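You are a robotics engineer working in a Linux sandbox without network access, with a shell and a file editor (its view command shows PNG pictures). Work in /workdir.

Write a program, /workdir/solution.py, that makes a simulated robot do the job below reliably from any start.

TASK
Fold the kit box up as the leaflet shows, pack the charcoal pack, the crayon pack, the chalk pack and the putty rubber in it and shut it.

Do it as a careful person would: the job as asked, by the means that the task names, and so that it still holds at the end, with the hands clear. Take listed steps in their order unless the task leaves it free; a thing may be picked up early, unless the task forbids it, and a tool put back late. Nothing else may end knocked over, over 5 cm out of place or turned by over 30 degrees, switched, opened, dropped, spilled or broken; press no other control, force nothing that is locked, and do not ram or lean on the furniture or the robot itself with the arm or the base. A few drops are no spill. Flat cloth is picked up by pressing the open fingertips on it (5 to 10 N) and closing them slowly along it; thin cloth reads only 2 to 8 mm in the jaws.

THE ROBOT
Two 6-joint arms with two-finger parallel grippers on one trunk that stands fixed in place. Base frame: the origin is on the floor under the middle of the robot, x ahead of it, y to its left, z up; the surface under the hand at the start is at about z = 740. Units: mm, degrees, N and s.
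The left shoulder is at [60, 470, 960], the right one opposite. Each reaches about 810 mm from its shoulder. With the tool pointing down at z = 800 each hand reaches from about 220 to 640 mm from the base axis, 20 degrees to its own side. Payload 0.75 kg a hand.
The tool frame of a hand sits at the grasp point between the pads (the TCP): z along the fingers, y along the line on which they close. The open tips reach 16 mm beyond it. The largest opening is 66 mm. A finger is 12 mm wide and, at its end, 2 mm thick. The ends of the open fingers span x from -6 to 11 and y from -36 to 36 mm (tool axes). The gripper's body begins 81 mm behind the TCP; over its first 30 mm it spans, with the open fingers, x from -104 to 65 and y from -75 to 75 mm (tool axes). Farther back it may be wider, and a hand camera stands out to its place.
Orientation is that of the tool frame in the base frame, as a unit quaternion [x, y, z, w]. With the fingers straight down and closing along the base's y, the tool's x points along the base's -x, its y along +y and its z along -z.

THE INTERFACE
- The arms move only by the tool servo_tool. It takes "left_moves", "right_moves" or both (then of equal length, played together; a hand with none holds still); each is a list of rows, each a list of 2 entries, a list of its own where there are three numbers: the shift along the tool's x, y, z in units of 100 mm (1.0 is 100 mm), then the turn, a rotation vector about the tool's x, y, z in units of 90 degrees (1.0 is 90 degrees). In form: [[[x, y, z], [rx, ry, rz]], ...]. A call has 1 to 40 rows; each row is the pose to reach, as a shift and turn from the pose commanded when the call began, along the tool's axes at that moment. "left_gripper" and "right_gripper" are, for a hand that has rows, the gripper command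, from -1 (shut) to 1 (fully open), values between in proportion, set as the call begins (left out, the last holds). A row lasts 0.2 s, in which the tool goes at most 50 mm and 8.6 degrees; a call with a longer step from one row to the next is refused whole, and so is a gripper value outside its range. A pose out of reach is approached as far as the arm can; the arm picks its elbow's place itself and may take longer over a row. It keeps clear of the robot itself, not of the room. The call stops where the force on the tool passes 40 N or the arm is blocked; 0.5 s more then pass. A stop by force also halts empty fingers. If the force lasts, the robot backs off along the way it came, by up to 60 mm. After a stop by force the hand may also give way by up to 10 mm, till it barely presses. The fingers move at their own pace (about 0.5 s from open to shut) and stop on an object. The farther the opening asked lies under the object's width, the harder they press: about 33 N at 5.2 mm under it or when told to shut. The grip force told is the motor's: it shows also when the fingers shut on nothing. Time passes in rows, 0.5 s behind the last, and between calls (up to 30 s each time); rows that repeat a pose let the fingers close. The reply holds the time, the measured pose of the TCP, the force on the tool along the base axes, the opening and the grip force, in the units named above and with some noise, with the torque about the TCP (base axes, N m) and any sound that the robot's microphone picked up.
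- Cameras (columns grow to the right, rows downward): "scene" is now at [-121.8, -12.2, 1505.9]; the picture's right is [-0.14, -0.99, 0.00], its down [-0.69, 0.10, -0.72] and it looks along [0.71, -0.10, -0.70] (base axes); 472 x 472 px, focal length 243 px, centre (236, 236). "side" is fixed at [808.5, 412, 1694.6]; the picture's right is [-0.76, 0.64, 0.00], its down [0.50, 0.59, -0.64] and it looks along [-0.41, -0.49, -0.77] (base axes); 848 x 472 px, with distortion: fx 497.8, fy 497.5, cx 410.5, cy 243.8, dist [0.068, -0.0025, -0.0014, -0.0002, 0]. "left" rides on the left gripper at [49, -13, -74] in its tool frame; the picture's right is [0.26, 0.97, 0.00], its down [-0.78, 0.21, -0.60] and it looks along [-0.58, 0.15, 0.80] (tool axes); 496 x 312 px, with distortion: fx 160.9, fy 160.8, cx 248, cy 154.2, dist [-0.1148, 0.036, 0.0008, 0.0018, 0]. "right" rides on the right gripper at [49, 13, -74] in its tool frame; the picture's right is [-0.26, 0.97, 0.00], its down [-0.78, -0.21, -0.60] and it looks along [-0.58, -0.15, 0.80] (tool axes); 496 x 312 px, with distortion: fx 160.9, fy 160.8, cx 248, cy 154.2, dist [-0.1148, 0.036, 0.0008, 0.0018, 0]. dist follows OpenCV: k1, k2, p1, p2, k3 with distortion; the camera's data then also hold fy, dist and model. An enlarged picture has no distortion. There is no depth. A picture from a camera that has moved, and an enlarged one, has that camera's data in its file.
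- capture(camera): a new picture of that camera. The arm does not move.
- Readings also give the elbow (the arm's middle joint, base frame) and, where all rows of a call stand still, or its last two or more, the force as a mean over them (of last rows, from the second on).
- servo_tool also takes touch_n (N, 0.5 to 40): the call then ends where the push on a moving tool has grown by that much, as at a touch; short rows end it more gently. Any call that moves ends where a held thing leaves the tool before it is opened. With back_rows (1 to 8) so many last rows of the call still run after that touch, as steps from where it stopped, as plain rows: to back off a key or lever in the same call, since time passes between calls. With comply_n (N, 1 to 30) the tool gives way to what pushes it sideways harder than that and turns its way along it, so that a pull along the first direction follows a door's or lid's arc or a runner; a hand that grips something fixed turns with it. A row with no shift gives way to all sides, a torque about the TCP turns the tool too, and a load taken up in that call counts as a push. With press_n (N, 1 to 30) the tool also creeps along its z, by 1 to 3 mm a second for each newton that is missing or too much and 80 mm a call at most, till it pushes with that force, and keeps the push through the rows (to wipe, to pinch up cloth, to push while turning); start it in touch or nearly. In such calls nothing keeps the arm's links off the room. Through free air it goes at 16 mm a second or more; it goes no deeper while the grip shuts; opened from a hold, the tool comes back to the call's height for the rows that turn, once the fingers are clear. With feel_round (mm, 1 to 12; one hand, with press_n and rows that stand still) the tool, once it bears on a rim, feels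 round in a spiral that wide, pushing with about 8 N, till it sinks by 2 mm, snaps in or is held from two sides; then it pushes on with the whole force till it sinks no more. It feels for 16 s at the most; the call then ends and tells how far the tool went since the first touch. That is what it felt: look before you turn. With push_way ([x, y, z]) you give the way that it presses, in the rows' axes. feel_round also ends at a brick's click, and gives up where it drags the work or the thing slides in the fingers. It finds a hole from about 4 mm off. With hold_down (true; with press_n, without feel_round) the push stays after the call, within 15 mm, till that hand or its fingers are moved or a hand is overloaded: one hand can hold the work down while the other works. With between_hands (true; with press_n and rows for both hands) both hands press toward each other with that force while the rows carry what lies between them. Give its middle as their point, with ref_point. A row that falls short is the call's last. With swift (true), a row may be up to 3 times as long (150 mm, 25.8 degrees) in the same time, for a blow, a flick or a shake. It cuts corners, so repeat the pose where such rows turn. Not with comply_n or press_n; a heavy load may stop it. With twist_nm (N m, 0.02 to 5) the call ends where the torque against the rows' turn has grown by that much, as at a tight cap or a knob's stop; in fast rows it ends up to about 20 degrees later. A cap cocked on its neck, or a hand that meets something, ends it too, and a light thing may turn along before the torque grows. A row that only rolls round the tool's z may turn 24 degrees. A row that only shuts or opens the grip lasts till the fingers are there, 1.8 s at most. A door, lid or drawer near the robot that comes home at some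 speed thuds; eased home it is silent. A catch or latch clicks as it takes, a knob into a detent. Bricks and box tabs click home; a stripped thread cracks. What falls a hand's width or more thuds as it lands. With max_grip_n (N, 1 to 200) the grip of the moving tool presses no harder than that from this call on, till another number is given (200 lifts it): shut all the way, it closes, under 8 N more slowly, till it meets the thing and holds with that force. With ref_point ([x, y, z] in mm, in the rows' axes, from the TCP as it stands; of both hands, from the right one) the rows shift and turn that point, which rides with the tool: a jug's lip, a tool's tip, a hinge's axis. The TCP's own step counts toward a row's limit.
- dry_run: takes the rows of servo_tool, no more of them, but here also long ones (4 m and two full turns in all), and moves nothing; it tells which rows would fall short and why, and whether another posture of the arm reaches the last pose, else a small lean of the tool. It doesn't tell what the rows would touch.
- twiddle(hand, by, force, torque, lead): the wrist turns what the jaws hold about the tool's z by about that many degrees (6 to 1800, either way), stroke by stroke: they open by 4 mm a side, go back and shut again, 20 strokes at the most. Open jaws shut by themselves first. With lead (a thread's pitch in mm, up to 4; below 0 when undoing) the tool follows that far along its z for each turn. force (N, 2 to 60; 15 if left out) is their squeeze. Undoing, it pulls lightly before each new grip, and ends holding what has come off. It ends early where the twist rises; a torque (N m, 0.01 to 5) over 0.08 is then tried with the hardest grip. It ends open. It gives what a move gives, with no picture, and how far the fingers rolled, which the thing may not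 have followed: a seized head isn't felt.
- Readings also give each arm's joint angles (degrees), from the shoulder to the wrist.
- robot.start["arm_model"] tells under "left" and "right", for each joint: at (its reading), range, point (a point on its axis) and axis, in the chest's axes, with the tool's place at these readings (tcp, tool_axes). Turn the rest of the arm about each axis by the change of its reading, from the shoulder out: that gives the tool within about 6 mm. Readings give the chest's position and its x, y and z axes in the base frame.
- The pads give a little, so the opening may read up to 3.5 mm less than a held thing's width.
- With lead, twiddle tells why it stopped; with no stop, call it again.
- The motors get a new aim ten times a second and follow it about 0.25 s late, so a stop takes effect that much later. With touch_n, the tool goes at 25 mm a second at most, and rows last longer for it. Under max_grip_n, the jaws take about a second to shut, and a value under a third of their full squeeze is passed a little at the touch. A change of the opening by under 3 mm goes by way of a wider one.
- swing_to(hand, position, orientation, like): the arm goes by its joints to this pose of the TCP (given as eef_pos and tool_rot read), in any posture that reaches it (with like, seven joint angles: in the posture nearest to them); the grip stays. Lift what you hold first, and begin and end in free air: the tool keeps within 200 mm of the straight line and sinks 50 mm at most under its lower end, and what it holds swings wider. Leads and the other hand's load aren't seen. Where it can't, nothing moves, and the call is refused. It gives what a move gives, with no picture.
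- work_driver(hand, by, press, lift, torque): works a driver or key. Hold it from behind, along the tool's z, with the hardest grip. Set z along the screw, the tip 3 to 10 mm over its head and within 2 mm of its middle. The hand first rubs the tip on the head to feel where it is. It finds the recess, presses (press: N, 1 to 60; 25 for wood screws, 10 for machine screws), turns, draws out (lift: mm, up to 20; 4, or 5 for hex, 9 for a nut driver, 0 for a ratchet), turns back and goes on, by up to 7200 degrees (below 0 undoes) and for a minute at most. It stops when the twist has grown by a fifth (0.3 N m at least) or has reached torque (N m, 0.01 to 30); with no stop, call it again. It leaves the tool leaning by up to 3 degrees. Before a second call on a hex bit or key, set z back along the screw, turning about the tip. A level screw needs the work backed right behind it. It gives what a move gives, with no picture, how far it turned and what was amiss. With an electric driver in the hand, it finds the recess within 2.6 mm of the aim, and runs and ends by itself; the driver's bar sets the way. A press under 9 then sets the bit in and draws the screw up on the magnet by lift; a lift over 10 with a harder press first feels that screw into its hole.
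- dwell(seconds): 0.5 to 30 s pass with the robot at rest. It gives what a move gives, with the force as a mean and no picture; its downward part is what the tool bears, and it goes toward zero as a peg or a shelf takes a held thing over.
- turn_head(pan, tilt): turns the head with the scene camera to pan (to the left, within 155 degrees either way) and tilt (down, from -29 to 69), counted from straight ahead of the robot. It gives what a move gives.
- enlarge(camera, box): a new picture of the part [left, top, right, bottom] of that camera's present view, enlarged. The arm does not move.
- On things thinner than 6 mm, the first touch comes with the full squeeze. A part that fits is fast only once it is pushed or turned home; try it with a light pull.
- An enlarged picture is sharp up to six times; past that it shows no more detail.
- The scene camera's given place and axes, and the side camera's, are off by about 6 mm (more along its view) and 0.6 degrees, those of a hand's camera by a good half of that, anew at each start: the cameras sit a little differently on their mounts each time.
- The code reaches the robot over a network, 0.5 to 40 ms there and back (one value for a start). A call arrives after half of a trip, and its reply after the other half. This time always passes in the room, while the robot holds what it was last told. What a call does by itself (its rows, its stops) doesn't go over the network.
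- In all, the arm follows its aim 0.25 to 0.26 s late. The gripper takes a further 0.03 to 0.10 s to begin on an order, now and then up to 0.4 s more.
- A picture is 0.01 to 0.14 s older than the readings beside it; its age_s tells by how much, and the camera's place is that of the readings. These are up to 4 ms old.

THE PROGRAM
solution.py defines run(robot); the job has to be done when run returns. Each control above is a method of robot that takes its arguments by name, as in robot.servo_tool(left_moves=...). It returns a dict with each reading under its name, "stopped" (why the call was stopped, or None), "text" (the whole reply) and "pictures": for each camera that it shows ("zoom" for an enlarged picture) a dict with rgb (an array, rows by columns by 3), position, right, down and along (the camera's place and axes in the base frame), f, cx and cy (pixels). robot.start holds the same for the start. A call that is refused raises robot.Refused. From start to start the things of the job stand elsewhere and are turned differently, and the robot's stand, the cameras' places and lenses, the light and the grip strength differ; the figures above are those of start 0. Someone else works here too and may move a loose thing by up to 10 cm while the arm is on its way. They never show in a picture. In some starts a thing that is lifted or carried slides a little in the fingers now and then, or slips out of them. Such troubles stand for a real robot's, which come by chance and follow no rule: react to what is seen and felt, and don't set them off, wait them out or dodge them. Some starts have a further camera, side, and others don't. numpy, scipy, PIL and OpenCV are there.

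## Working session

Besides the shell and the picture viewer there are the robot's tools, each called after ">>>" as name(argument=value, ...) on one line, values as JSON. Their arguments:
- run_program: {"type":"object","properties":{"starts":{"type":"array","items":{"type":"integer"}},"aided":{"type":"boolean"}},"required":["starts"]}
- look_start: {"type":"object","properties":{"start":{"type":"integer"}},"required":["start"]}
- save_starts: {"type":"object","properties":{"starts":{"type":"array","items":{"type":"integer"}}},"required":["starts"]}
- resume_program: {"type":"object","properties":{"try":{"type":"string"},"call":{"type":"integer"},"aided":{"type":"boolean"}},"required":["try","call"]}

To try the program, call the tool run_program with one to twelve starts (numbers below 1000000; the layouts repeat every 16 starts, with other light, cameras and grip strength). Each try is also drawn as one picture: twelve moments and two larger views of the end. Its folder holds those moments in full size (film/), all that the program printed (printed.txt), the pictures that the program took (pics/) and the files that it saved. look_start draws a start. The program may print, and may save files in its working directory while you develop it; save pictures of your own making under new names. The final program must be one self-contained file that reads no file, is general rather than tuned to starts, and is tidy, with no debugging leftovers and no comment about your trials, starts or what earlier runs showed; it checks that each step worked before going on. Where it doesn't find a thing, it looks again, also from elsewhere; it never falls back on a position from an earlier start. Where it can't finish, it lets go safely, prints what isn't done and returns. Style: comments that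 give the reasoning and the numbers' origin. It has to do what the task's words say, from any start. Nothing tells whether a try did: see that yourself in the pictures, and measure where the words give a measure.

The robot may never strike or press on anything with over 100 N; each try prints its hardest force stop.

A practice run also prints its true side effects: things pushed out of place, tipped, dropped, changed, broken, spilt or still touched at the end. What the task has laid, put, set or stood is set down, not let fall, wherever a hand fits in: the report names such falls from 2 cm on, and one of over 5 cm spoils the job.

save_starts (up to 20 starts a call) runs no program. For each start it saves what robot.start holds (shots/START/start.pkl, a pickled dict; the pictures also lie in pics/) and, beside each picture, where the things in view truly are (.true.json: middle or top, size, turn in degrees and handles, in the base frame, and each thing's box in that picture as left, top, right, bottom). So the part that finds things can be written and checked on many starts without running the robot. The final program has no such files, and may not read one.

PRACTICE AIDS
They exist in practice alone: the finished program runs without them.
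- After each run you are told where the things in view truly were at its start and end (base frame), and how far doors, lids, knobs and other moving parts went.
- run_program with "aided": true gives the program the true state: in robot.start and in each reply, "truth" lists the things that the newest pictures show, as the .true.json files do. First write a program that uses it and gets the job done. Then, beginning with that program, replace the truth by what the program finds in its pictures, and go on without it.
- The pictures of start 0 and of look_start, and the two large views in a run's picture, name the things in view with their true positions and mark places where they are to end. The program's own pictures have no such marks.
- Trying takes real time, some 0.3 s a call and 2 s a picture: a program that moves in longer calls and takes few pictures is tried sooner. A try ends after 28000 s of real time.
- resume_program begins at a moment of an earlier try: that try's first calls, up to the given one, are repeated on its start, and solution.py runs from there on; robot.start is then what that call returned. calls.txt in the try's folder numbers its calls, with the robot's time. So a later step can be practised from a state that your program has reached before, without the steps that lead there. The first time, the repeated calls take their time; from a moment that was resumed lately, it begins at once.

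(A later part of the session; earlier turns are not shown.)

>>> run_program(starts=[449,450,451,452,453,454,455,456,457,458,459,460], aided=true)

```text
start 449: the program ran to its end; ended at 1962 s after 999 calls; force stops 1, the hardest at 40 N; side effects: none; picture: runs/079_start449/film.png
truly, at the start (base frame, mm): kit box middle [429.0, 60.0, 741.0], turned 165.0 degrees; charcoal pack middle [541.0, 477.0, 749.0], turned 56.0 degrees; kit box inside top [428.0, 58.0, 743.0], turned 165.0 degrees; crayon pack middle [349.0, 317.0, 748.0], turned 73.0 degrees; chalk pack middle [408.0, -410.0, 750.0], turned -133.0 degrees; putty rubber middle [597.0, -128.0, 749.0], turned -60.0 degrees; kit box back wall middle [395.0, -64.0, 741.0], turned to -0.0 degrees (shut 90.0, open 0.0); kit box lid middle [363.0, -183.0, 741.0], turned to 0.0 degrees (shut 90.0, open 0.0); kit box right back ear middle [277.0, -31.0, 741.0], turned to 0.0 degrees (shut 90.0, open 0.0); kit box right lid wing middle [253.0, -157.0, 741.0], turned to 0.0 degrees (shut 90.0, open 0.0); kit box right front ear middle [343.0, 215.0, 741.0], turned to -0.0 degrees (shut 90.0, open 0.0); kit box left lid wing middle [471.0, -215.0, 741.0], turned to 0.0 degrees (shut 90.0, open 0.0); kit box left back ear middle [514.0, -95.0, 741.0], turned to 0.0 degrees (shut 90.0, open 0.0); kit box front wall middle [462.0, 184.0, 741.0], turned to -0.0 degrees (shut 90.0, open 0.0); kit box wall top middle [470.0, 213.0, 741.0], turned to -0.0 degrees (shut 90.0, open 0.0); kit box lid flap middle [332.0, -297.0, 741.0], turned to 0.0 degrees (shut 90.0, open 0.0)
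truly, at the end (base frame, mm): kit box middle [412.0, 36.0, 741.0], turned -179.0 degrees; charcoal pack middle [409.0, 84.0, 752.0], turned 0.0 degrees; kit box inside top [412.0, 34.0, 743.0], turned -179.0 degrees; crayon pack middle [400.0, 27.0, 751.0], turned 1.0 degrees; chalk pack middle [446.0, -34.0, 753.0], turned -178.0 degrees; putty rubber middle [369.0, -34.0, 752.0], turned -92.0 degrees
truly, parts that move: kit box back wall turns from 90 (shut) to 0 (open) degrees: -0 at the start, -0.2 to 90.5 on the way, 87.7 at the end; kit box lid turns from 90 (shut) to 0 (open) degrees: 0 at the start, -3.3 to 93.3 on the way, 93.3 at the end; kit box right back ear turns from 90 (shut) to 0 (open) degrees: 0 at the start, -68 to 150.7 on the way, 89.5 at the end; kit box right lid wing turns from 90 (shut) to 0 (open) degrees: 0 at the start, 0 to 172 on the way, 102.2 at the end; kit box right front ear turns from 90 (shut) to 0 (open) degrees: -0 at the start, -68 to 149.7 on the way, 89.6 at the end; kit box left lid wing turns from 90 (shut) to 0 (open) degrees: 0 at the start, 0 to 172 on the way, 101.8 at the end; kit box left back ear turns from 90 (shut) to 0 (open) degrees: 0 at the start, -73.7 to 147.4 on the way, 89.5 at the end; kit box front wall turns from 90 (shut) to 0 (open) degrees: -0 at the start, -1.2 to 90.8 on the way, 89.5 at the end

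start 450: the program ran to its end; ended at 1745 s after 882 calls; force stops 0; side effects: none; picture: runs/079_start450/film.png
truly, at the start (base frame, mm): kit box middle [378.0, 162.0, 741.0], turned 173.0 degrees; charcoal pack middle [260.0, 472.0, 749.0], turned -53.0 degrees; kit box inside top [377.0, 161.0, 743.0], turned 173.0 degrees; crayon pack middle [495.0, 480.0, 748.0], turned 158.0 degrees; chalk pack middle [435.0, -280.0, 750.0], turned 89.0 degrees; putty rubber middle [557.0, -20.0, 749.0], turned 165.0 degrees; kit box lid middle [345.0, -87.0, 741.0], turned to 0.0 degrees (shut 90.0, open 0.0); kit box back wall middle [361.0, 35.0, 741.0], turned to -0.0 degrees (shut 90.0, open 0.0); kit box right lid wing middle [232.0, -76.0, 741.0], turned to 0.0 degrees (shut 90.0, open 0.0); kit box left lid wing middle [456.0, -105.0, 741.0], turned to 0.0 degrees (shut 90.0, open 0.0); kit box right back ear middle [239.0, 52.0, 741.0], turned to 0.0 degrees (shut 90.0, open 0.0); kit box left back ear middle [483.0, 20.0, 741.0], turned to 0.0 degrees (shut 90.0, open 0.0); kit box lid flap middle [329.0, -204.0, 741.0], turned to 0.0 degrees (shut 90.0, open 0.0); kit box inner wall middle [402.0, 348.0, 741.0], turned to 0.0 degrees (shut 90.0, open 0.0); kit box wall top middle [398.0, 319.0, 741.0], turned to -0.0 degrees (shut 90.0, open 0.0); kit box front wall middle [394.0, 290.0, 741.0], turned to -0.0 degrees (shut 90.0, open 0.0)
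truly, at the end (base frame, mm): kit box middle [398.0, 31.0, 741.0], turned 180.0 degrees; charcoal pack middle [399.0, 78.0, 752.0], turned -180.0 degrees; kit box inside top [398.0, 30.0, 743.0], turned 180.0 degrees; crayon pack middle [387.0, 20.0, 751.0], turned -179.0 degrees; chalk pack middle [431.0, -43.0, 753.0], turned 0.0 degrees; putty rubber middle [354.0, -40.0, 752.0], turned -90.0 degrees
truly, parts that move: kit box lid turns from 90 (shut) to 0 (open) degrees: 0 at the start, -3.2 to 92.5 on the way, 92.3 at the end; kit box back wall turns from 90 (shut) to 0 (open) degrees: -0 at the start, -0.8 to 90.5 on the way, 87.6 at the end; kit box right lid wing turns from 90 (shut) to 0 (open) degrees: 0 at the start, 0 to 158.7 on the way, 93.8 at the end; kit box left lid wing turns from 90 (shut) to 0 (open) degrees: 0 at the start, 0 to 171.1 on the way, 100.2 at the end; kit box right back ear turns from 90 (shut) to 0 (open) degrees: 0 at the start, -58.8 to 148.8 on the way, 89.5 at the end; kit box left back ear turns from 90 (shut) to 0 (open) degrees: 0 at the start, -70.4 to 147.3 on the way, 89.5 at the end; kit box lid flap turns from 90 (shut) to 0 (open) degrees: 0 at the start, 0 to 135.3 on the way, 87.4 at the end; kit box inner wall turns from 90 (shut) to 0 (open) degrees: 0 at the start, 0 to 111.5 on the way, 87.9 at the end

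start 451: the program ran to its end; ended at 2000 s after 999 calls; force stops 1, the hardest at 40 N; side effects: none; picture: runs/079_start451/film.png
truly, at the start (base frame, mm): kit box middle [463.0, 29.0, 741.0], turned 12.0 degrees; charcoal pack middle [487.0, 541.0, 749.0], turned -103.0 degrees; kit box inside top [463.0, 31.0, 743.0], turned 12.0 degrees; crayon pack middle [621.0, 513.0, 748.0], turned 96.0 degrees; chalk pack middle [477.0, -360.0, 750.0], turned 108.0 degrees; putty rubber middle [284.0, -278.0, 749.0], turned 82.0 degrees; kit box left side middle [343.0, 4.0, 741.0], turned to 0.0 degrees (shut 90.0, open 0.0); kit box left front ear middle [369.0, -121.0, 741.0], turned to -0.0 degrees (shut 90.0, open 0.0); kit box left back ear middle [316.0, 128.0, 741.0], turned to 0.0 degrees (shut 90.0, open 0.0); kit box left lid wing middle [299.0, 255.0, 741.0], turned to 0.0 degrees (shut 90.0, open 0.0); kit box back wall middle [436.0, 155.0, 741.0], turned to -0.0 degrees (shut 90.0, open 0.0); kit box front wall middle [490.0, -96.0, 741.0], turned to -0.0 degrees (shut 90.0, open 0.0); kit box wall top middle [496.0, -125.0, 741.0], turned to -0.0 degrees (shut 90.0, open 0.0); kit box lid middle [411.0, 275.0, 741.0], turned to 0.0 degrees (shut 90.0, open 0.0); kit box inner wall middle [502.0, -154.0, 741.0], turned to 0.0 degrees (shut 90.0, open 0.0); kit box lid flap middle [386.0, 391.0, 741.0], turned to 0.0 degrees (shut 90.0, open 0.0)
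truly, at the end (base frame, mm): kit box middle [422.0, -43.0, 741.0], turned 2.0 degrees; charcoal pack middle [414.0, 17.0, 752.0], turned -179.0 degrees; kit box inside top [422.0, -42.0, 743.0], turned 2.0 degrees; crayon pack middle [404.0, -27.0, 751.0], turned 1.0 degrees; chalk pack middle [454.0, -82.0, 753.0], turned 4.0 degrees; putty rubber middle [379.0, -88.0, 752.0], turned 90.0 degrees
truly, parts that move: kit box left side turns from 90 (shut) to 0 (open) degrees: 0 at the start, 0 to 157.2 on the way, 89.9 at the end; kit box left front ear turns from 90 (shut) to 0 (open) degrees: -0 at the start, -66.3 to 148.8 on the way, 89.6 at the end; kit box left back ear turns from 90 (shut) to 0 (open) degrees: 0 at the start, -66.3 to 150.3 on the way, 89.5 at the end; kit box left lid wing turns from 90 (shut) to 0 (open) degrees: 0 at the start, 0 to 167.7 on the way, 98.5 at the end; kit box back wall turns from 90 (shut) to 0 (open) degrees: -0 at the start, -0.4 to 90.5 on the way, 87.4 at the end; kit box front wall turns from 90 (shut) to 0 (open) degrees: -0 at the start, -0.4 to 90.5 on the way, 89.5 at the end; kit box wall top turns from 90 (shut) to 0 (open) degrees: -0 at the start, -1.1 to 98 on the way, 89.6 at the end; kit box lid turns from 90 (shut) to 0 (open) degrees: 0 at the start, -3.4 to 90.3 on the way, 89.7 at the end

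start 452: the program ran to its end; ended at 2336 s after 1191 calls; force stops 0; side effects: none; picture: runs/079_start452/film.png
truly, at the start (base frame, mm): kit box middle [412.0, 35.0, 741.0], turned -165.0 degrees; charcoal pack middle [512.0, 430.0, 749.0], turned -65.0 degrees; kit box inside top [413.0, 33.0, 743.0], turned -165.0 degrees; crayon pack middle [650.0, 365.0, 748.0], turned 138.0 degrees; chalk pack middle [631.0, -556.0, 750.0], turned 45.0 degrees; putty rubber middle [500.0, -498.0, 749.0], turned 42.0 degrees; kit box right lid wing middle [372.0, -241.0, 741.0], turned to 0.0 degrees (shut 90.0, open 0.0); kit box right back ear middle [328.0, -121.0, 741.0], turned to 0.0 degrees (shut 90.0, open 0.0); kit box back wall middle [447.0, -89.0, 741.0], turned to -0.0 degrees (shut 90.0, open 0.0); kit box lid middle [479.0, -207.0, 741.0], turned to 0.0 degrees (shut 90.0, open 0.0); kit box front wall middle [378.0, 159.0, 741.0], turned to -0.0 degrees (shut 90.0, open 0.0); kit box wall top middle [370.0, 187.0, 741.0], turned to -0.0 degrees (shut 90.0, open 0.0); kit box right front ear middle [260.0, 125.0, 741.0], turned to -0.0 degrees (shut 90.0, open 0.0); kit box inner wall middle [362.0, 216.0, 741.0], turned to 0.0 degrees (shut 90.0, open 0.0); kit box right side middle [294.0, 2.0, 741.0], turned to 0.0 degrees (shut 90.0, open 0.0); kit box lid flap middle [511.0, -321.0, 741.0], turned to 0.0 degrees (shut 90.0, open 0.0)
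truly, at the end (base frame, mm): kit box middle [414.0, 35.0, 741.0], turned -178.0 degrees; charcoal pack middle [407.0, 87.0, 752.0], turned -180.0 degrees; kit box inside top [414.0, 33.0, 743.0], turned -178.0 degrees; crayon pack middle [401.0, 27.0, 751.0], turned -178.0 degrees; chalk pack middle [445.0, -36.0, 753.0], turned 3.0 degrees; putty rubber middle [372.0, -37.0, 752.0], turned 92.0 degrees
truly, parts that move: kit box right lid wing turns from 90 (shut) to 0 (open) degrees: 0 at the start, 0 to 162.8 on the way, 94.8 at the end; kit box right back ear turns from 90 (shut) to 0 (open) degrees: 0 at the start, -45.1 to 147.6 on the way, 89.1 at the end; kit box back wall turns from 90 (shut) to 0 (open) degrees: -0 at the start, -0.4 to 90.5 on the way, 82.9 at the end; kit box lid turns from 90 (shut) to 0 (open) degrees: 0 at the start, -3.5 to 91 on the way, 61.8 at the end; kit box front wall turns from 90 (shut) to 0 (open) degrees: -0 at the start, -1.1 to 90.8 on the way, 89.5 at the end; kit box wall top turns from 90 (shut) to 0 (open) degrees: -0 at the start, -0.8 to 97.8 on the way, 90 at the end; kit box right front ear turns from 90 (shut) to 0 (open) degrees: -0 at the start, -45.1 to 148.1 on the way, 89.6 at the end; kit box inner wall turns from 90 (shut) to 0 (open) degrees: 0 at the start, -0.1 to 111 on the way, 89.2 at the end

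start 453: the program ran to its end; ended at 1654 s after 827 calls; force stops 0; side effects: none; picture: runs/079_start453/film.png
truly, at the start (base frame, mm): kit box middle [416.0, 188.0, 741.0], turned 151.0 degrees; charcoal pack middle [418.0, 579.0, 749.0], turned 127.0 degrees; kit box inside top [415.0, 187.0, 743.0], turned 151.0 degrees; crayon pack middle [333.0, 430.0, 748.0], turned -155.0 degrees; chalk pack middle [442.0, -405.0, 750.0], turned -169.0 degrees; putty rubber middle [396.0, -217.0, 749.0], turned -33.0 degrees; kit box lid middle [293.0, -31.0, 741.0], turned to 0.0 degrees (shut 90.0, open 0.0); kit box left lid wing middle [390.0, -89.0, 741.0], turned to 0.0 degrees (shut 90.0, open 0.0); kit box back wall middle [353.0, 76.0, 741.0], turned to -0.0 degrees (shut 90.0, open 0.0); kit box left back ear middle [461.0, 17.0, 741.0], turned to 0.0 degrees (shut 90.0, open 0.0); kit box lid flap middle [235.0, -135.0, 741.0], turned to 0.0 degrees (shut 90.0, open 0.0); kit box right lid wing middle [193.0, 21.0, 741.0], turned to 0.0 degrees (shut 90.0, open 0.0); kit box right front ear middle [370.0, 359.0, 741.0], turned to -0.0 degrees (shut 90.0, open 0.0); kit box right back ear middle [246.0, 137.0, 741.0], turned to 0.0 degrees (shut 90.0, open 0.0); kit box right side middle [308.0, 248.0, 741.0], turned to 0.0 degrees (shut 90.0, open 0.0); kit box left side middle [523.0, 128.0, 741.0], turned to 0.0 degrees (shut 90.0, open 0.0)
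truly, at the end (base frame, mm): kit box middle [414.0, 29.0, 741.0], turned 179.0 degrees; charcoal pack middle [415.0, 76.0, 752.0], turned -1.0 degrees; kit box inside top [414.0, 28.0, 743.0], turned 179.0 degrees; crayon pack middle [403.0, 20.0, 751.0], turned 180.0 degrees; chalk pack middle [444.0, -43.0, 753.0], turned 179.0 degrees; putty rubber middle [369.0, -44.0, 752.0], turned -91.0 degrees
truly, parts that move: kit box lid turns from 90 (shut) to 0 (open) degrees: 0 at the start, -3.3 to 92.3 on the way, 92.3 at the end; kit box left lid wing turns from 90 (shut) to 0 (open) degrees: 0 at the start, 0 to 172 on the way, 101.6 at the end; kit box back wall turns from 90 (shut) to 0 (open) degrees: -0 at the start, -0.3 to 90.5 on the way, 87.7 at the end; kit box left back ear turns from 90 (shut) to 0 (open) degrees: 0 at the start, -69.9 to 149.1 on the way, 89.5 at the end; kit box lid flap turns from 90 (shut) to 0 (open) degrees: 0 at the start, 0 to 136.4 on the way, 87.5 at the end; kit box right lid wing turns from 90 (shut) to 0 (open) degrees: 0 at the start, 0 to 172 on the way, 102.3 at the end; kit box right front ear turns from 90 (shut) to 0 (open) degrees: -0 at the start, -61.5 to 151.3 on the way, 89.6 at the end; kit box right back ear turns from 90 (shut) to 0 (open) degrees: 0 at the start, -61.5 to 146.8 on the way, 89.5 at the end

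start 454: the program ran to its end; ended at 2048 s after 1018 calls; force stops 0; side effects: none; picture: runs/079_start454/film.png
truly, at the start (base frame, mm): kit box middle [377.0, 61.0, 741.0], turned 176.0 degrees; charcoal pack middle [265.0, 505.0, 749.0], turned 141.0 degrees; kit box inside top [377.0, 59.0, 743.0], turned 176.0 degrees; crayon pack middle [601.0, 362.0, 748.0], turned -72.0 degrees; chalk pack middle [523.0, -374.0, 750.0], turned -121.0 degrees; putty rubber middle [437.0, -391.0, 749.0], turned -117.0 degrees; kit box wall top middle [387.0, 219.0, 741.0], turned to -0.0 degrees (shut 90.0, open 0.0); kit box front wall middle [385.0, 189.0, 741.0], turned to -0.0 degrees (shut 90.0, open 0.0); kit box inner wall middle [389.0, 248.0, 741.0], turned to 0.0 degrees (shut 90.0, open 0.0); kit box right front ear middle [262.0, 196.0, 741.0], turned to -0.0 degrees (shut 90.0, open 0.0); kit box left front ear middle [508.0, 180.0, 741.0], turned to -0.0 degrees (shut 90.0, open 0.0); kit box lid middle [362.0, -190.0, 741.0], turned to 0.0 degrees (shut 90.0, open 0.0); kit box back wall middle [369.0, -67.0, 741.0], turned to -0.0 degrees (shut 90.0, open 0.0); kit box right side middle [254.0, 68.0, 741.0], turned to 0.0 degrees (shut 90.0, open 0.0); kit box right lid wing middle [249.0, -187.0, 741.0], turned to 0.0 degrees (shut 90.0, open 0.0); kit box right back ear middle [247.0, -59.0, 741.0], turned to 0.0 degrees (shut 90.0, open 0.0)
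truly, at the end (base frame, mm): kit box middle [409.0, 37.0, 741.0], turned 178.0 degrees; charcoal pack middle [413.0, 82.0, 752.0], turned 178.0 degrees; kit box inside top [409.0, 35.0, 743.0], turned 178.0 degrees; crayon pack middle [395.0, 28.0, 751.0], turned -2.0 degrees; chalk pack middle [436.0, -36.0, 753.0], turned 179.0 degrees; putty rubber middle [362.0, -33.0, 752.0], turned -92.0 degrees
truly, parts that move: kit box wall top turns from 90 (shut) to 0 (open) degrees: -0 at the start, -0.8 to 98.5 on the way, 89.4 at the end; kit box front wall turns from 90 (shut) to 0 (open) degrees: -0 at the start, -0.9 to 90.5 on the way, 89.5 at the end; kit box inner wall turns from 90 (shut) to 0 (open) degrees: 0 at the start, 0 to 111 on the way, 89.8 at the end; kit box right front ear turns from 90 (shut) to 0 (open) degrees: -0 at the start, -63.8 to 153.1 on the way, 89.6 at the end; kit box left front ear turns from 90 (shut) to 0 (open) degrees: -0 at the start, -72.4 to 147.8 on the way, 89.6 at the end; kit box lid turns from 90 (shut) to 0 (open) degrees: 0 at the start, -3.3 to 90.9 on the way, 90.6 at the end; kit box back wall turns from 90 (shut) to 0 (open) degrees: -0 at the start, -0.2 to 90.5 on the way, 87.5 at the end; kit box right side turns from 90 (shut) to 0 (open) degrees: 0 at the start, 0 to 156.4 on the way, 90.7 at the end

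start 455: the program ran to its end; ended at 2044 s after 1024 calls; force stops 2, the hardest at 40 N; side effects: none; picture: runs/079_start455/film.png
truly, at the start (base frame, mm): kit box middle [398.0, 74.0, 741.0], turned 174.0 degrees; charcoal pack middle [249.0, 456.0, 749.0], turned -74.0 degrees; kit box inside top [398.0, 72.0, 743.0], turned 174.0 degrees; crayon pack middle [678.0, 278.0, 748.0], turned -144.0 degrees; chalk pack middle [302.0, -467.0, 750.0], turned 17.0 degrees; putty rubber middle [252.0, -346.0, 749.0], turned -3.0 degrees; kit box lid middle [372.0, -176.0, 741.0], turned to 0.0 degrees (shut 90.0, open 0.0); kit box back wall middle [385.0, -54.0, 741.0], turned to -0.0 degrees (shut 90.0, open 0.0); kit box right lid wing middle [260.0, -168.0, 741.0], turned to 0.0 degrees (shut 90.0, open 0.0); kit box right back ear middle [263.0, -40.0, 741.0], turned to 0.0 degrees (shut 90.0, open 0.0); kit box left lid wing middle [485.0, -191.0, 741.0], turned to 0.0 degrees (shut 90.0, open 0.0); kit box left back ear middle [507.0, -65.0, 741.0], turned to 0.0 degrees (shut 90.0, open 0.0); kit box lid flap middle [360.0, -294.0, 741.0], turned to 0.0 degrees (shut 90.0, open 0.0); kit box right front ear middle [289.0, 213.0, 741.0], turned to -0.0 degrees (shut 90.0, open 0.0); kit box right side middle [276.0, 87.0, 741.0], turned to 0.0 degrees (shut 90.0, open 0.0); kit box front wall middle [411.0, 202.0, 741.0], turned to -0.0 degrees (shut 90.0, open 0.0)
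truly, at the end (base frame, mm): kit box middle [403.0, 44.0, 741.0], turned -178.0 degrees; charcoal pack middle [400.0, 90.0, 752.0], turned -178.0 degrees; kit box inside top [403.0, 42.0, 743.0], turned -178.0 degrees; crayon pack middle [388.0, 33.0, 751.0], turned -177.0 degrees; chalk pack middle [430.0, -27.0, 753.0], turned -177.0 degrees; putty rubber middle [360.0, -31.0, 752.0], turned 91.0 degrees
truly, parts that move: kit box lid turns from 90 (shut) to 0 (open) degrees: 0 at the start, -3.4 to 91.8 on the way, 91.8 at the end; kit box back wall turns from 90 (shut) to 0 (open) degrees: -0 at the start, -3.8 to 90.5 on the way, 87.6 at the end; kit box right lid wing turns from 90 (shut) to 0 (open) degrees: 0 at the start, 0 to 167.4 on the way, 98.4 at the end; kit box right back ear turns from 90 (shut) to 0 (open) degrees: 0 at the start, -77.4 to 150.6 on the way, 89.5 at the end; kit box left lid wing turns from 90 (shut) to 0 (open) degrees: 0 at the start, 0 to 171.3 on the way, 99.5 at the end; kit box left back ear turns from 90 (shut) to 0 (open) degrees: 0 at the start, -71.2 to 147.7 on the way, 89.5 at the end; kit box lid flap turns from 90 (shut) to 0 (open) degrees: 0 at the start, 0 to 138.3 on the way, 87.8 at the end; kit box right front ear turns from 90 (shut) to 0 (open) degrees: -0 at the start, -77.4 to 152.8 on the way, 89.6 at the end

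start 456: the program ran to its end; ended at 1820 s after 931 calls; force stops 0; side effects: none; picture: runs/079_start456/film.png
truly, at the start (base frame, mm): kit box middle [393.0, 0.0, 741.0], turned -160.0 degrees; charcoal pack middle [400.0, 347.0, 749.0], turned 90.0 degrees; kit box inside top [394.0, -2.0, 743.0], turned -160.0 degrees; crayon pack middle [542.0, 307.0, 748.0], turned 141.0 degrees; chalk pack middle [425.0, -513.0, 750.0], turned 53.0 degrees; putty rubber middle [280.0, -447.0, 749.0], turned 94.0 degrees; kit box front wall middle [348.0, 120.0, 741.0], turned to -0.0 degrees (shut 90.0, open 0.0); kit box wall top middle [338.0, 148.0, 741.0], turned to -0.0 degrees (shut 90.0, open 0.0); kit box inner wall middle [328.0, 176.0, 741.0], turned to 0.0 degrees (shut 90.0, open 0.0); kit box right front ear middle [233.0, 76.0, 741.0], turned to -0.0 degrees (shut 90.0, open 0.0); kit box right back ear middle [323.0, -163.0, 741.0], turned to 0.0 degrees (shut 90.0, open 0.0); kit box right side middle [278.0, -43.0, 741.0], turned to 0.0 degrees (shut 90.0, open 0.0); kit box left front ear middle [464.0, 162.0, 741.0], turned to -0.0 degrees (shut 90.0, open 0.0); kit box left side middle [509.0, 43.0, 741.0], turned to 0.0 degrees (shut 90.0, open 0.0); kit box back wall middle [438.0, -120.0, 741.0], turned to -0.0 degrees (shut 90.0, open 0.0); kit box right lid wing middle [377.0, -278.0, 741.0], turned to 0.0 degrees (shut 90.0, open 0.0)
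truly, at the end (base frame, mm): kit box middle [411.0, 39.0, 741.0], turned -176.0 degrees; charcoal pack middle [409.0, 88.0, 752.0], turned 3.0 degrees; kit box inside top [412.0, 37.0, 743.0], turned -176.0 degrees; crayon pack middle [395.0, 29.0, 751.0], turned 3.0 degrees; chalk pack middle [442.0, -31.0, 753.0], turned -176.0 degrees; putty rubber middle [371.0, -38.0, 752.0], turned 93.0 degrees
truly, parts that move: kit box front wall turns from 90 (shut) to 0 (open) degrees: -0 at the start, -0.2 to 90.8 on the way, 89.5 at the end; kit box wall top turns from 90 (shut) to 0 (open) degrees: -0 at the start, -0 to 97.5 on the way, 90.5 at the end; kit box inner wall turns from 90 (shut) to 0 (open) degrees: 0 at the start, 0 to 110.7 on the way, 88.8 at the end; kit box right front ear turns from 90 (shut) to 0 (open) degrees: -0 at the start, -37.2 to 150.7 on the way, 89.6 at the end; kit box right back ear turns from 90 (shut) to 0 (open) degrees: 0 at the start, -37.1 to 149.3 on the way, 89.4 at the end; kit box right side turns from 90 (shut) to 0 (open) degrees: 0 at the start, 0 to 149 on the way, 89.3 at the end; kit box left front ear turns from 90 (shut) to 0 (open) degrees: -0 at the start, -74.1 to 147.2 on the way, 89.6 at the end; kit box left side turns from 90 (shut) to 0 (open) degrees: 0 at the start, 0 to 159.6 on the way, 89.9 at the end

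start 457: the program ran to its end; ended at 1857 s after 964 calls; force stops 2, the hardest at 40 N; side effects: none; picture: runs/079_start457/film.png
truly, at the start (base frame, mm): kit box middle [380.0, -148.0, 741.0], turned 170.0 degrees; charcoal pack middle [292.0, 291.0, 749.0], turned 125.0 degrees; kit box inside top [379.0, -149.0, 743.0], turned 170.0 degrees; crayon pack middle [406.0, 206.0, 748.0], turned 108.0 degrees; chalk pack middle [541.0, -398.0, 750.0], turned 122.0 degrees; putty rubber middle [538.0, -517.0, 749.0], turned 169.0 degrees; kit box right front ear middle [282.0, 0.0, 741.0], turned to -0.0 degrees (shut 90.0, open 0.0); kit box back wall middle [356.0, -274.0, 741.0], turned to -0.0 degrees (shut 90.0, open 0.0); kit box lid middle [334.0, -395.0, 741.0], turned to 0.0 degrees (shut 90.0, open 0.0); kit box wall top middle [408.0, 8.0, 741.0], turned to -0.0 degrees (shut 90.0, open 0.0); kit box inner wall middle [414.0, 37.0, 741.0], turned to 0.0 degrees (shut 90.0, open 0.0); kit box left back ear middle [477.0, -295.0, 741.0], turned to 0.0 degrees (shut 90.0, open 0.0); kit box front wall middle [403.0, -21.0, 741.0], turned to -0.0 degrees (shut 90.0, open 0.0); kit box right back ear middle [236.0, -251.0, 741.0], turned to 0.0 degrees (shut 90.0, open 0.0); kit box left lid wing middle [444.0, -419.0, 741.0], turned to 0.0 degrees (shut 90.0, open 0.0); kit box right lid wing middle [222.0, -378.0, 741.0], turned to 0.0 degrees (shut 90.0, open 0.0)
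truly, at the end (base frame, mm): kit box middle [405.0, 26.0, 741.0], turned -178.0 degrees; charcoal pack middle [404.0, 76.0, 752.0], turned -179.0 degrees; kit box inside top [405.0, 24.0, 743.0], turned -178.0 degrees; crayon pack middle [391.0, 16.0, 751.0], turned 1.0 degrees; chalk pack middle [438.0, -45.0, 753.0], turned -179.0 degrees; putty rubber middle [365.0, -49.0, 752.0], turned -89.0 degrees
truly, parts that move: kit box right front ear turns from 90 (shut) to 0 (open) degrees: -0 at the start, -66 to 146.6 on the way, 89.6 at the end; kit box back wall turns from 90 (shut) to 0 (open) degrees: -0 at the start, -0.5 to 90.5 on the way, 87.6 at the end; kit box lid turns from 90 (shut) to 0 (open) degrees: 0 at the start, -3.6 to 91.9 on the way, 91.9 at the end; kit box wall top turns from 90 (shut) to 0 (open) degrees: -0 at the start, -0 to 97.9 on the way, 89.4 at the end; kit box inner wall turns from 90 (shut) to 0 (open) degrees: 0 at the start, 0 to 110.6 on the way, 89.8 at the end; kit box left back ear turns from 90 (shut) to 0 (open) degrees: 0 at the start, -69.9 to 147.2 on the way, 89.5 at the end; kit box front wall turns from 90 (shut) to 0 (open) degrees: -0 at the start, -0.2 to 90.5 on the way, 89.5 at the end; kit box right back ear turns from 90 (shut) to 0 (open) degrees: 0 at the start, -66 to 149 on the way, 89.5 at the end

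start 458: the program ran to its end; ended at 1760 s after 879 calls; force stops 0; side effects: none; picture: runs/079_start458/film.png
truly, at the start (base frame, mm): kit box middle [420.0, 89.0, 741.0], turned 162.0 degrees; charcoal pack middle [320.0, 415.0, 749.0], turned 95.0 degrees; kit box inside top [420.0, 88.0, 743.0], turned 162.0 degrees; crayon pack middle [468.0, 417.0, 748.0], turned 105.0 degrees; chalk pack middle [437.0, -373.0, 750.0], turned -15.0 degrees; putty rubber middle [661.0, -302.0, 749.0], turned 65.0 degrees; kit box lid middle [345.0, -150.0, 741.0], turned to 0.0 degrees (shut 90.0, open 0.0); kit box right front ear middle [341.0, 248.0, 741.0], turned to -0.0 degrees (shut 90.0, open 0.0); kit box front wall middle [459.0, 212.0, 741.0], turned to -0.0 degrees (shut 90.0, open 0.0); kit box right side middle [303.0, 126.0, 741.0], turned to 0.0 degrees (shut 90.0, open 0.0); kit box back wall middle [382.0, -33.0, 741.0], turned to -0.0 degrees (shut 90.0, open 0.0); kit box wall top middle [468.0, 240.0, 741.0], turned to -0.0 degrees (shut 90.0, open 0.0); kit box right lid wing middle [236.0, -120.0, 741.0], turned to 0.0 degrees (shut 90.0, open 0.0); kit box inner wall middle [477.0, 268.0, 741.0], turned to -0.0 degrees (shut 90.0, open 0.0); kit box right back ear middle [265.0, 5.0, 741.0], turned to 0.0 degrees (shut 90.0, open 0.0); kit box left lid wing middle [451.0, -188.0, 741.0], turned to 0.0 degrees (shut 90.0, open 0.0)
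truly, at the end (base frame, mm): kit box middle [418.0, 33.0, 741.0], turned -179.0 degrees; charcoal pack middle [415.0, 83.0, 752.0], turned 1.0 degrees; kit box inside top [418.0, 32.0, 743.0], turned -179.0 degrees; crayon pack middle [404.0, 26.0, 751.0], turned 2.0 degrees; chalk pack middle [444.0, -37.0, 753.0], turned 1.0 degrees; putty rubber middle [375.0, -38.0, 752.0], turned 91.0 degrees
truly, parts that move: kit box lid turns from 90 (shut) to 0 (open) degrees: 0 at the start, -3.4 to 91.4 on the way, 91.4 at the end; kit box right front ear turns from 90 (shut) to 0 (open) degrees: -0 at the start, -28.3 to 150.2 on the way, 89.6 at the end; kit box front wall turns from 90 (shut) to 0 (open) degrees: -0 at the start, -1.2 to 91 on the way, 89.5 at the end; kit box right side turns from 90 (shut) to 0 (open) degrees: 0 at the start, 0 to 147 on the way, 89.3 at the end; kit box back wall turns from 90 (shut) to 0 (open) degrees: -0 at the start, -0.2 to 90.5 on the way, 87.6 at the end; kit box wall top turns from 90 (shut) to 0 (open) degrees: -0 at the start, -0.6 to 97.9 on the way, 90.5 at the end; kit box right lid wing turns from 90 (shut) to 0 (open) degrees: 0 at the start, 0 to 172 on the way, 102.5 at the end; kit box inner wall turns from 90 (shut) to 0 (open) degrees: -0 at the start, -0 to 110.9 on the way, 88.7 at the end

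start 459: the program ran to its end; ended at 1743 s after 905 calls; force stops 1, the hardest at 40 N; side effects: kit crayons was dropped, not set down; crayon pack was let fall 7 cm into its place; picture: runs/079_start459/film.png
truly, at the start (base frame, mm): kit box middle [368.0, 75.0, 741.0], turned 173.0 degrees; charcoal pack middle [419.0, 408.0, 749.0], turned -75.0 degrees; kit box inside top [367.0, 73.0, 743.0], turned 173.0 degrees; crayon pack middle [590.0, 366.0, 748.0], turned 27.0 degrees; chalk pack middle [543.0, -333.0, 750.0], turned -97.0 degrees; putty rubber middle [280.0, -412.0, 749.0], turned 144.0 degrees; kit box front wall middle [383.0, 202.0, 741.0], turned to -0.0 degrees (shut 90.0, open 0.0); kit box lid middle [338.0, -175.0, 741.0], turned to 0.0 degrees (shut 90.0, open 0.0); kit box right front ear middle [260.0, 216.0, 741.0], turned to -0.0 degrees (shut 90.0, open 0.0); kit box back wall middle [353.0, -53.0, 741.0], turned to -0.0 degrees (shut 90.0, open 0.0); kit box right side middle [245.0, 89.0, 741.0], turned to 0.0 degrees (shut 90.0, open 0.0); kit box wall top middle [386.0, 232.0, 741.0], turned to -0.0 degrees (shut 90.0, open 0.0); kit box inner wall middle [390.0, 261.0, 741.0], turned to -0.0 degrees (shut 90.0, open 0.0); kit box right lid wing middle [226.0, -165.0, 741.0], turned to 0.0 degrees (shut 90.0, open 0.0); kit box right back ear middle [231.0, -38.0, 741.0], turned to 0.0 degrees (shut 90.0, open 0.0); kit box left lid wing middle [450.0, -192.0, 741.0], turned to 0.0 degrees (shut 90.0, open 0.0)
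truly, at the end (base frame, mm): kit box middle [412.0, 29.0, 741.0], turned 179.0 degrees; charcoal pack middle [409.0, 78.0, 752.0], turned 178.0 degrees; kit box inside top [412.0, 27.0, 743.0], turned 179.0 degrees; crayon pack middle [400.0, 21.0, 751.0], turned 0.0 degrees; chalk pack middle [438.0, -42.0, 753.0], turned 180.0 degrees; putty rubber middle [366.0, -41.0, 752.0], turned 89.0 degrees
truly, parts that move: kit box front wall turns from 90 (shut) to 0 (open) degrees: -0 at the start, -1.2 to 90.9 on the way, 89.5 at the end; kit box lid turns from 90 (shut) to 0 (open) degrees: 0 at the start, -3.4 to 90.1 on the way, 89.1 at the end; kit box right front ear turns from 90 (shut) to 0 (open) degrees: -0 at the start, -61.7 to 149.1 on the way, 89.6 at the end; kit box back wall turns from 90 (shut) to 0 (open) degrees: -0 at the start, -0.1 to 90.5 on the way, 87.4 at the end; kit box right side turns from 90 (shut) to 0 (open) degrees: 0 at the start, 0 to 155.7 on the way, 89.9 at the end; kit box wall top turns from 90 (shut) to 0 (open) degrees: -0 at the start, -0.5 to 97.8 on the way, 90.4 at the end; kit box inner wall turns from 90 (shut) to 0 (open) degrees: -0 at the start, -0 to 111.4 on the way, 88.8 at the end; kit box right lid wing turns from 90 (shut) to 0 (open) degrees: 0 at the start, 0 to 172 on the way, 100.4 at the end

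start 460: the program ran to its end; ended at 1685 s after 834 calls; force stops 0; side effects: none; picture: runs/079_start460/film.png
truly, at the start (base frame, mm): kit box middle [316.0, 138.0, 741.0], turned -172.0 degrees; charcoal pack middle [310.0, 456.0, 749.0], turned 72.0 degrees; kit box inside top [316.0, 136.0, 743.0], turned -172.0 degrees; crayon pack middle [545.0, 149.0, 748.0], turned -88.0 degrees; chalk pack middle [290.0, -330.0, 750.0], turned 137.0 degrees; putty rubber middle [321.0, -476.0, 749.0], turned 137.0 degrees; kit box front wall middle [299.0, 265.0, 741.0], turned to -0.0 degrees (shut 90.0, open 0.0); kit box left front ear middle [421.0, 281.0, 741.0], turned to -0.0 degrees (shut 90.0, open 0.0); kit box wall top middle [295.0, 295.0, 741.0], turned to -0.0 degrees (shut 90.0, open 0.0); kit box left side middle [438.0, 154.0, 741.0], turned to 0.0 degrees (shut 90.0, open 0.0); kit box inner wall middle [291.0, 324.0, 741.0], turned to 0.0 degrees (shut 90.0, open 0.0); kit box right lid wing middle [238.0, -130.0, 741.0], turned to 0.0 degrees (shut 90.0, open 0.0); kit box lid middle [349.0, -111.0, 741.0], turned to 0.0 degrees (shut 90.0, open 0.0); kit box right back ear middle [211.0, -5.0, 741.0], turned to 0.0 degrees (shut 90.0, open 0.0); kit box right front ear middle [177.0, 248.0, 741.0], turned to -0.0 degrees (shut 90.0, open 0.0); kit box back wall middle [333.0, 11.0, 741.0], turned to -0.0 degrees (shut 90.0, open 0.0)
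truly, at the end (base frame, mm): kit box middle [409.0, 35.0, 741.0], turned 180.0 degrees; charcoal pack middle [409.0, 81.0, 752.0], turned 0.0 degrees; kit box inside top [409.0, 33.0, 743.0], turned 180.0 degrees; crayon pack middle [396.0, 25.0, 751.0], turned -180.0 degrees; chalk pack middle [439.0, -35.0, 753.0], turned 180.0 degrees; putty rubber middle [364.0, -36.0, 752.0], turned 90.0 degrees
truly, parts that move: kit box front wall turns from 90 (shut) to 0 (open) degrees: -0 at the start, -1.2 to 90.9 on the way, 89.5 at the end; kit box left front ear turns from 90 (shut) to 0 (open) degrees: -0 at the start, -72.5 to 151.4 on the way, 89.6 at the end; kit box wall top turns from 90 (shut) to 0 (open) degrees: -0 at the start, -0 to 98.1 on the way, 90.4 at the end; kit box left side turns from 90 (shut) to 0 (open) degrees: 0 at the start, 0 to 159.2 on the way, 89.6 at the end; kit box inner wall turns from 90 (shut) to 0 (open) degrees: 0 at the start, 0 to 110.3 on the way, 88.8 at the end; kit box right lid wing turns from 90 (shut) to 0 (open) degrees: 0 at the start, 0 to 167.7 on the way, 98.6 at the end; kit box lid turns from 90 (shut) to 0 (open) degrees: 0 at the start, -3.4 to 92.4 on the way, 92.4 at the end; kit box right back ear turns from 90 (shut) to 0 (open) degrees: 0 at the start, -33.4 to 150.8 on the way, 89.5 at the end
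```

```bash
cd /workdir; cat tools/tr.sh; for s in 449 450 451 452 453 454 455 456 457 458 459 460; do f=runs/079_start$s/trace.txt; echo "--- $s $(head -1 $f)"; grep -E "^(STOP|ABORT|REFUSED|Not done|The box|[a-z ]+[+-]?: |Traceback)|FAILED" $f | cut -c1-190; done
```

```text
#!/bin/bash
# short trace of a run: tr.sh NNN [tail lines] [start]
f=$(ls /workdir/runs/$1_start${3:-*}/trace.txt | head -1)
sed 's/front ear/fe/g; s/back ear/be/g; s/side/s/g; s/  */ /g; s/\[ /[/g; s/\.0\b//g; s/ true / T/; s/ tilt 0//' $f | grep -v '^ *File\|^ *~\|^ *\^' | tail -${2:-60} | cut -c1-${W:-210}
--- 449 pick 19
STOP 215 stopped in row 11 (left hand): the force on the tool passed its limit at 40 N (the readings are from after the stop); the commanded pose is now the measured one ['take:2544', 'take:
crack side+: stopped in row 11 (left hand): the force on the tool passed its limit at 40 N (the readings are from after the stop); the commanded pose is now the measured one
fold front ear+: a pose is out of reach
fold front ear+: a pose is out of reach
fold front ear+: a pose is out of reach
STOP 548 stopped in row 4 (left hand): the held thing left the tool; the commanded pose is now the measured one ['take:2544', 'take:2330', 'crack:1454', 'move:881', 'move_together:897']
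ABORTING SHUT
The box is packed and shut.
--- 450 pick 20
STOP 97 stopped in row 6 (left hand): the held thing left the tool; the commanded pose is now the measured one ['take:2544', 'take:2330', 'crack:1454', 'move:881', 'move_together:897']
roll the front: ABORTING ROLL
ABORTING SHUT
The box is packed and shut.
--- 451 pick 5
STOP 223 stopped in row 21 (right hand): the force on the tool passed its limit at 40 N (the readings are from after the stop); the commanded pose is now the measured one ['fold:2159', 'swee
fold side-: stopped in row 21 (right hand): the force on the tool passed its limit at 40 N (the readings are from after the stop); the commanded pose is now the measured one
fold front ear-: a pose is out of reach
ABORTING SHUT
The box is packed and shut.
--- 452 pick 2
STOP 69 stopped in row 6 (left hand): the held thing left the tool; the commanded pose is now the measured one ['take:2544', 'take:2330', 'crack:1454', 'move:881', 'move_together:897']
fold front ear+: a pose is out of reach
roll the front: ABORTING ROLL
STOP 524 stopped in row 12 (left hand): the held thing left the tool; the commanded pose is now the measured one ['roll_front:1708', 'follow:1696', 'held_move:2613', 'held_move:1311', 'move_
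[894] MEASURE FAILED char [504. 432.] err [-8.  2.] -5 z 749.0 tilt 0
pack the charcoal pack: the charcoal pack is not where it was
[910] MEASURE FAILED char [508. 432.] err [-4.  2.] -5 z 749.0 tilt 0
pack the charcoal pack: the charcoal pack is not where it was
ABORTING SHUT
Not done: shut the lid, and what comes after that.
--- 453 pick 7
STOP 492 stopped in row 6 (right hand): the held thing left the tool; the commanded pose is now the measured one ['take:2544', 'take:2330', 'crack:1454', 'move:881', 'move_together:897']
ABORTING SHUT
The box is packed and shut.
--- 454 pick 22
STOP 97 stopped in row 6 (left hand): the held thing left the tool; the commanded pose is now the measured one ['take:2544', 'take:2330', 'crack:1454', 'move:881', 'move_together:897']
roll the front: ABORTING ROLL
ABORTING SHUT
The box is packed and shut.
--- 455 pick 11
STOP 271 stopped in row 13 (right hand): the force on the tool passed its limit at 40 N (the readings are from after the stop); the commanded pose is now the measured one ['fold:2159', 'fold
fold back ear+: stopped in row 13 (right hand): the force on the tool passed its limit at 40 N (the readings are from after the stop); the commanded pose is now the measured one
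STOP 746 stopped in row 15 (right hand): the force on the tool passed its limit at 40 N (the readings are from after the stop); the commanded pose is now the measured one ['take:2544', 'take
crack wing+: stopped in row 15 (right hand): the force on the tool passed its limit at 40 N (the readings are from after the stop); the commanded pose is now the measured one
ABORTING SHUT
The box is packed and shut.
--- 456 pick 16
STOP 117 stopped in row 6 (left hand): the held thing left the tool; the commanded pose is now the measured one ['take:2544', 'take:2330', 'crack:1454', 'move:881', 'move_together:897']
roll the front: ABORTING ROLL
STOP 497 stopped in row 12 (left hand): the held thing left the tool; the commanded pose is now the measured one ['roll_front:1708', 'follow:1696', 'held_move:2613', 'held_move:1311', 'move_
ABORTING SHUT
The box is packed and shut.
--- 457 pick 4
roll the front: ABORTING ROLL
STOP 509 stopped in row 2 (right hand): the force on the tool passed its limit at 40 N (the readings are from after the stop); the commanded pose is now the measured one ['seat_front:2609', 
roll the front: stopped in row 2 (right hand): the force on the tool passed its limit at 40 N (the readings are from after the stop); the commanded pose is now the measured one
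press the front: the box has been moved
STOP 584 stopped in row 6 (right hand): the force on the tool passed its limit at 40 N (the readings are from after the stop); the commanded pose is now the measured one ['seat_front:2609', 
seat the front: stopped in row 6 (right hand): the force on the tool passed its limit at 40 N (the readings are from after the stop); the commanded pose is now the measured one
ABORTING SHUT
The box is packed and shut.
--- 458 pick 7
ABORTING SHUT
The box is packed and shut.
--- 459 pick 12
STOP 155 stopped in row 1 (left hand): the force on the tool passed its limit at 40 N (the readings are from after the stop); the commanded pose is now the measured one ['take:2544', 'take:2
crack side+: stopped in row 1 (left hand): the force on the tool passed its limit at 40 N (the readings are from after the stop); the commanded pose is now the measured one
STOP 480 stopped in row 4 (left hand): the held thing left the tool; the commanded pose is now the measured one ['roll_front:1720', 'follow:1696', 'held_move:2613', 'held_move:1311', 'move_t
roll the front: ABORTING ROLL
STOP 768 stopped in row 15 (left hand): the held thing left the tool; the commanded pose is now the measured one ['set_down:2015', 'bring:1279', 'travel:982', 'move:881', 'move_together:897'
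pack the crayon pack: stopped in row 15 (left hand): the held thing left the tool; the commanded pose is now the measured one
STOP 770 stopped in row 5 (left hand): the force on the tool changed by as much as was asked; the commanded pose now lies on the row's line, as far along as the tool got ['withdraw:2547', 'w
The box is packed and shut.
--- 460 pick 11
move the chalk pack: the pack is not in the right hand
move the chalk pack: the pack is not in the right hand
STOP 82 stopped in row 1 (right hand): the held thing left the tool; the commanded pose is now the measured one ['withdraw:2547', 'withdraw:2353', 'drop_off:2367', 'move:881', 'move_together
ABORTING SHUT
The box is packed and shut.
```

```bash
cd /workdir && W=220 tools/tr.sh 079 2000 459 | awk '/pack the charcoal/{p=1} /lift the lid/{p=0} p' | head -50; sed -n '762,776p' runs/079_start459/calls.txt | cut -c1-200
```

```text
== 729 t=1423 real=1672 pack the charcoal pack
drag to [404. 25.] 180
[733] confirm 0.2 292/342 183/209
[747] look [410. 27.] 179 err [-0.6 1.1] -0 | be+ 89/84
== 747 t=1462 real=1725 pack the charcoal pack
[749] measure char [404. 442.] err [-2. 3.3] 0 z 749
[752] l gripped charcoal pack: e [-0. -1. -0.] F [3. 0. 3.] w 34.2 g 18
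[757] l laid: e [2. -1. -0.] F [1. -0. 8.] w 34.6 g 18
[761] measure char [409. 74.] err [0.2 2.1] -0 z 752
== 761 t=1485 real=1756 pack the crayon pack
[763] measure cray [553. 423.] err [-2.9 3.1] -0 z 748
[766] l gripped crayon pack: e [0. -2. -1.] F [0. -0. 7.] w 50.4 g 18
STOP 768 stopped in row 15 (left hand): the held thing left the tool; the commanded pose is now the measured one ['set_down:2015', 'bring:1279', 'travel:982', 'move:881', 'move_together:897']
pack the crayon pack: stopped in row 15 (left hand): the held thing left the tool; the commanded pose is now the measured one
[768] withdraw
STOP 770 stopped in row 5 (left hand): the force on the tool changed by as much as was asked; the commanded pose now lies on the row's line, as far along as the tool got ['withdraw:2547', 'withdraw:2353', 'drop_off:2367'
[787] look [411. 26.] 179 err [-1. 1.3] -0.1 | be+ 89/84
== 787 t=1528 real=1806 pack the crayon pack
[790] measure cray [393. 21.] err [-1.4 2. ] -1 z 751
[793] l gripped crayon pack: e [-1. -1. -0.] F [0. 1. 9.] w 50.4 g 18
[798] l laid: e [-1. -2. -1.] F [-3. 5. 10.] w 50.4 g 18
[802] measure cray [400. 20.] err [-0.3 1.5] -0 z 751
== 802 t=1552 real=1831 pack the putty rubber
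[805] measure putt [281. -413.] err [1.5 -0.8] 0 z 749
[808] r gripped putty rubber: e [1. 1. -1.] F [0. -0. 6.] w 39.2 g 18
[813] r laid: e [2. 0. -2.] F [-2. -3. 3.] w 39.2 g 19
[817] measure putt [364. -42.] err [-1.3 0.2] -1 z 752
== 817 t=1578 real=1856 pack the chalk pack
[819] measure chal [558. -443.] err [0.9 0.4] 0 z 750
[822] r gripped chalk pack: e [-0. 1. 0.] F [1. 1. 6.] w 43.1 g 19
[827] r laid: e [3. -0. -1.] F [-4. -4. 7.] w 43.1 g 19
[831] measure chal [438. -42.] err [0.8 0.8] -0 z 753
== 831 t=1599 real=1876 count the packs
[839] look [411. 28.] 179 err [-0.8 1.2] -0.1 | be+ 89/84
 char u-64..72 v-69..-31 err 2 0 True cray u-38..61 v-20..34 err 1 -0 True chal u-69..17 v48..92 err -8 -1 True putt u26..66 v47..93 err -3 -0 True
762 1488.1 s servo_tool
763 1488.1 s capture
764 1489.6 s servo_tool
765 1490.9 s servo_tool
766 1493.2 s servo_tool
767 1494.8 s servo_tool
768 1498.9 s servo_tool
769 1498.9 s enlarge
770 1503.5 s servo_tool
771 1504.8 s servo_tool
772 1506.7 s servo_tool
773 1507.8 s servo_tool
774 1508.9 s servo_tool
775 1510.0 s servo_tool
776 1510.7 s servo_tool
```

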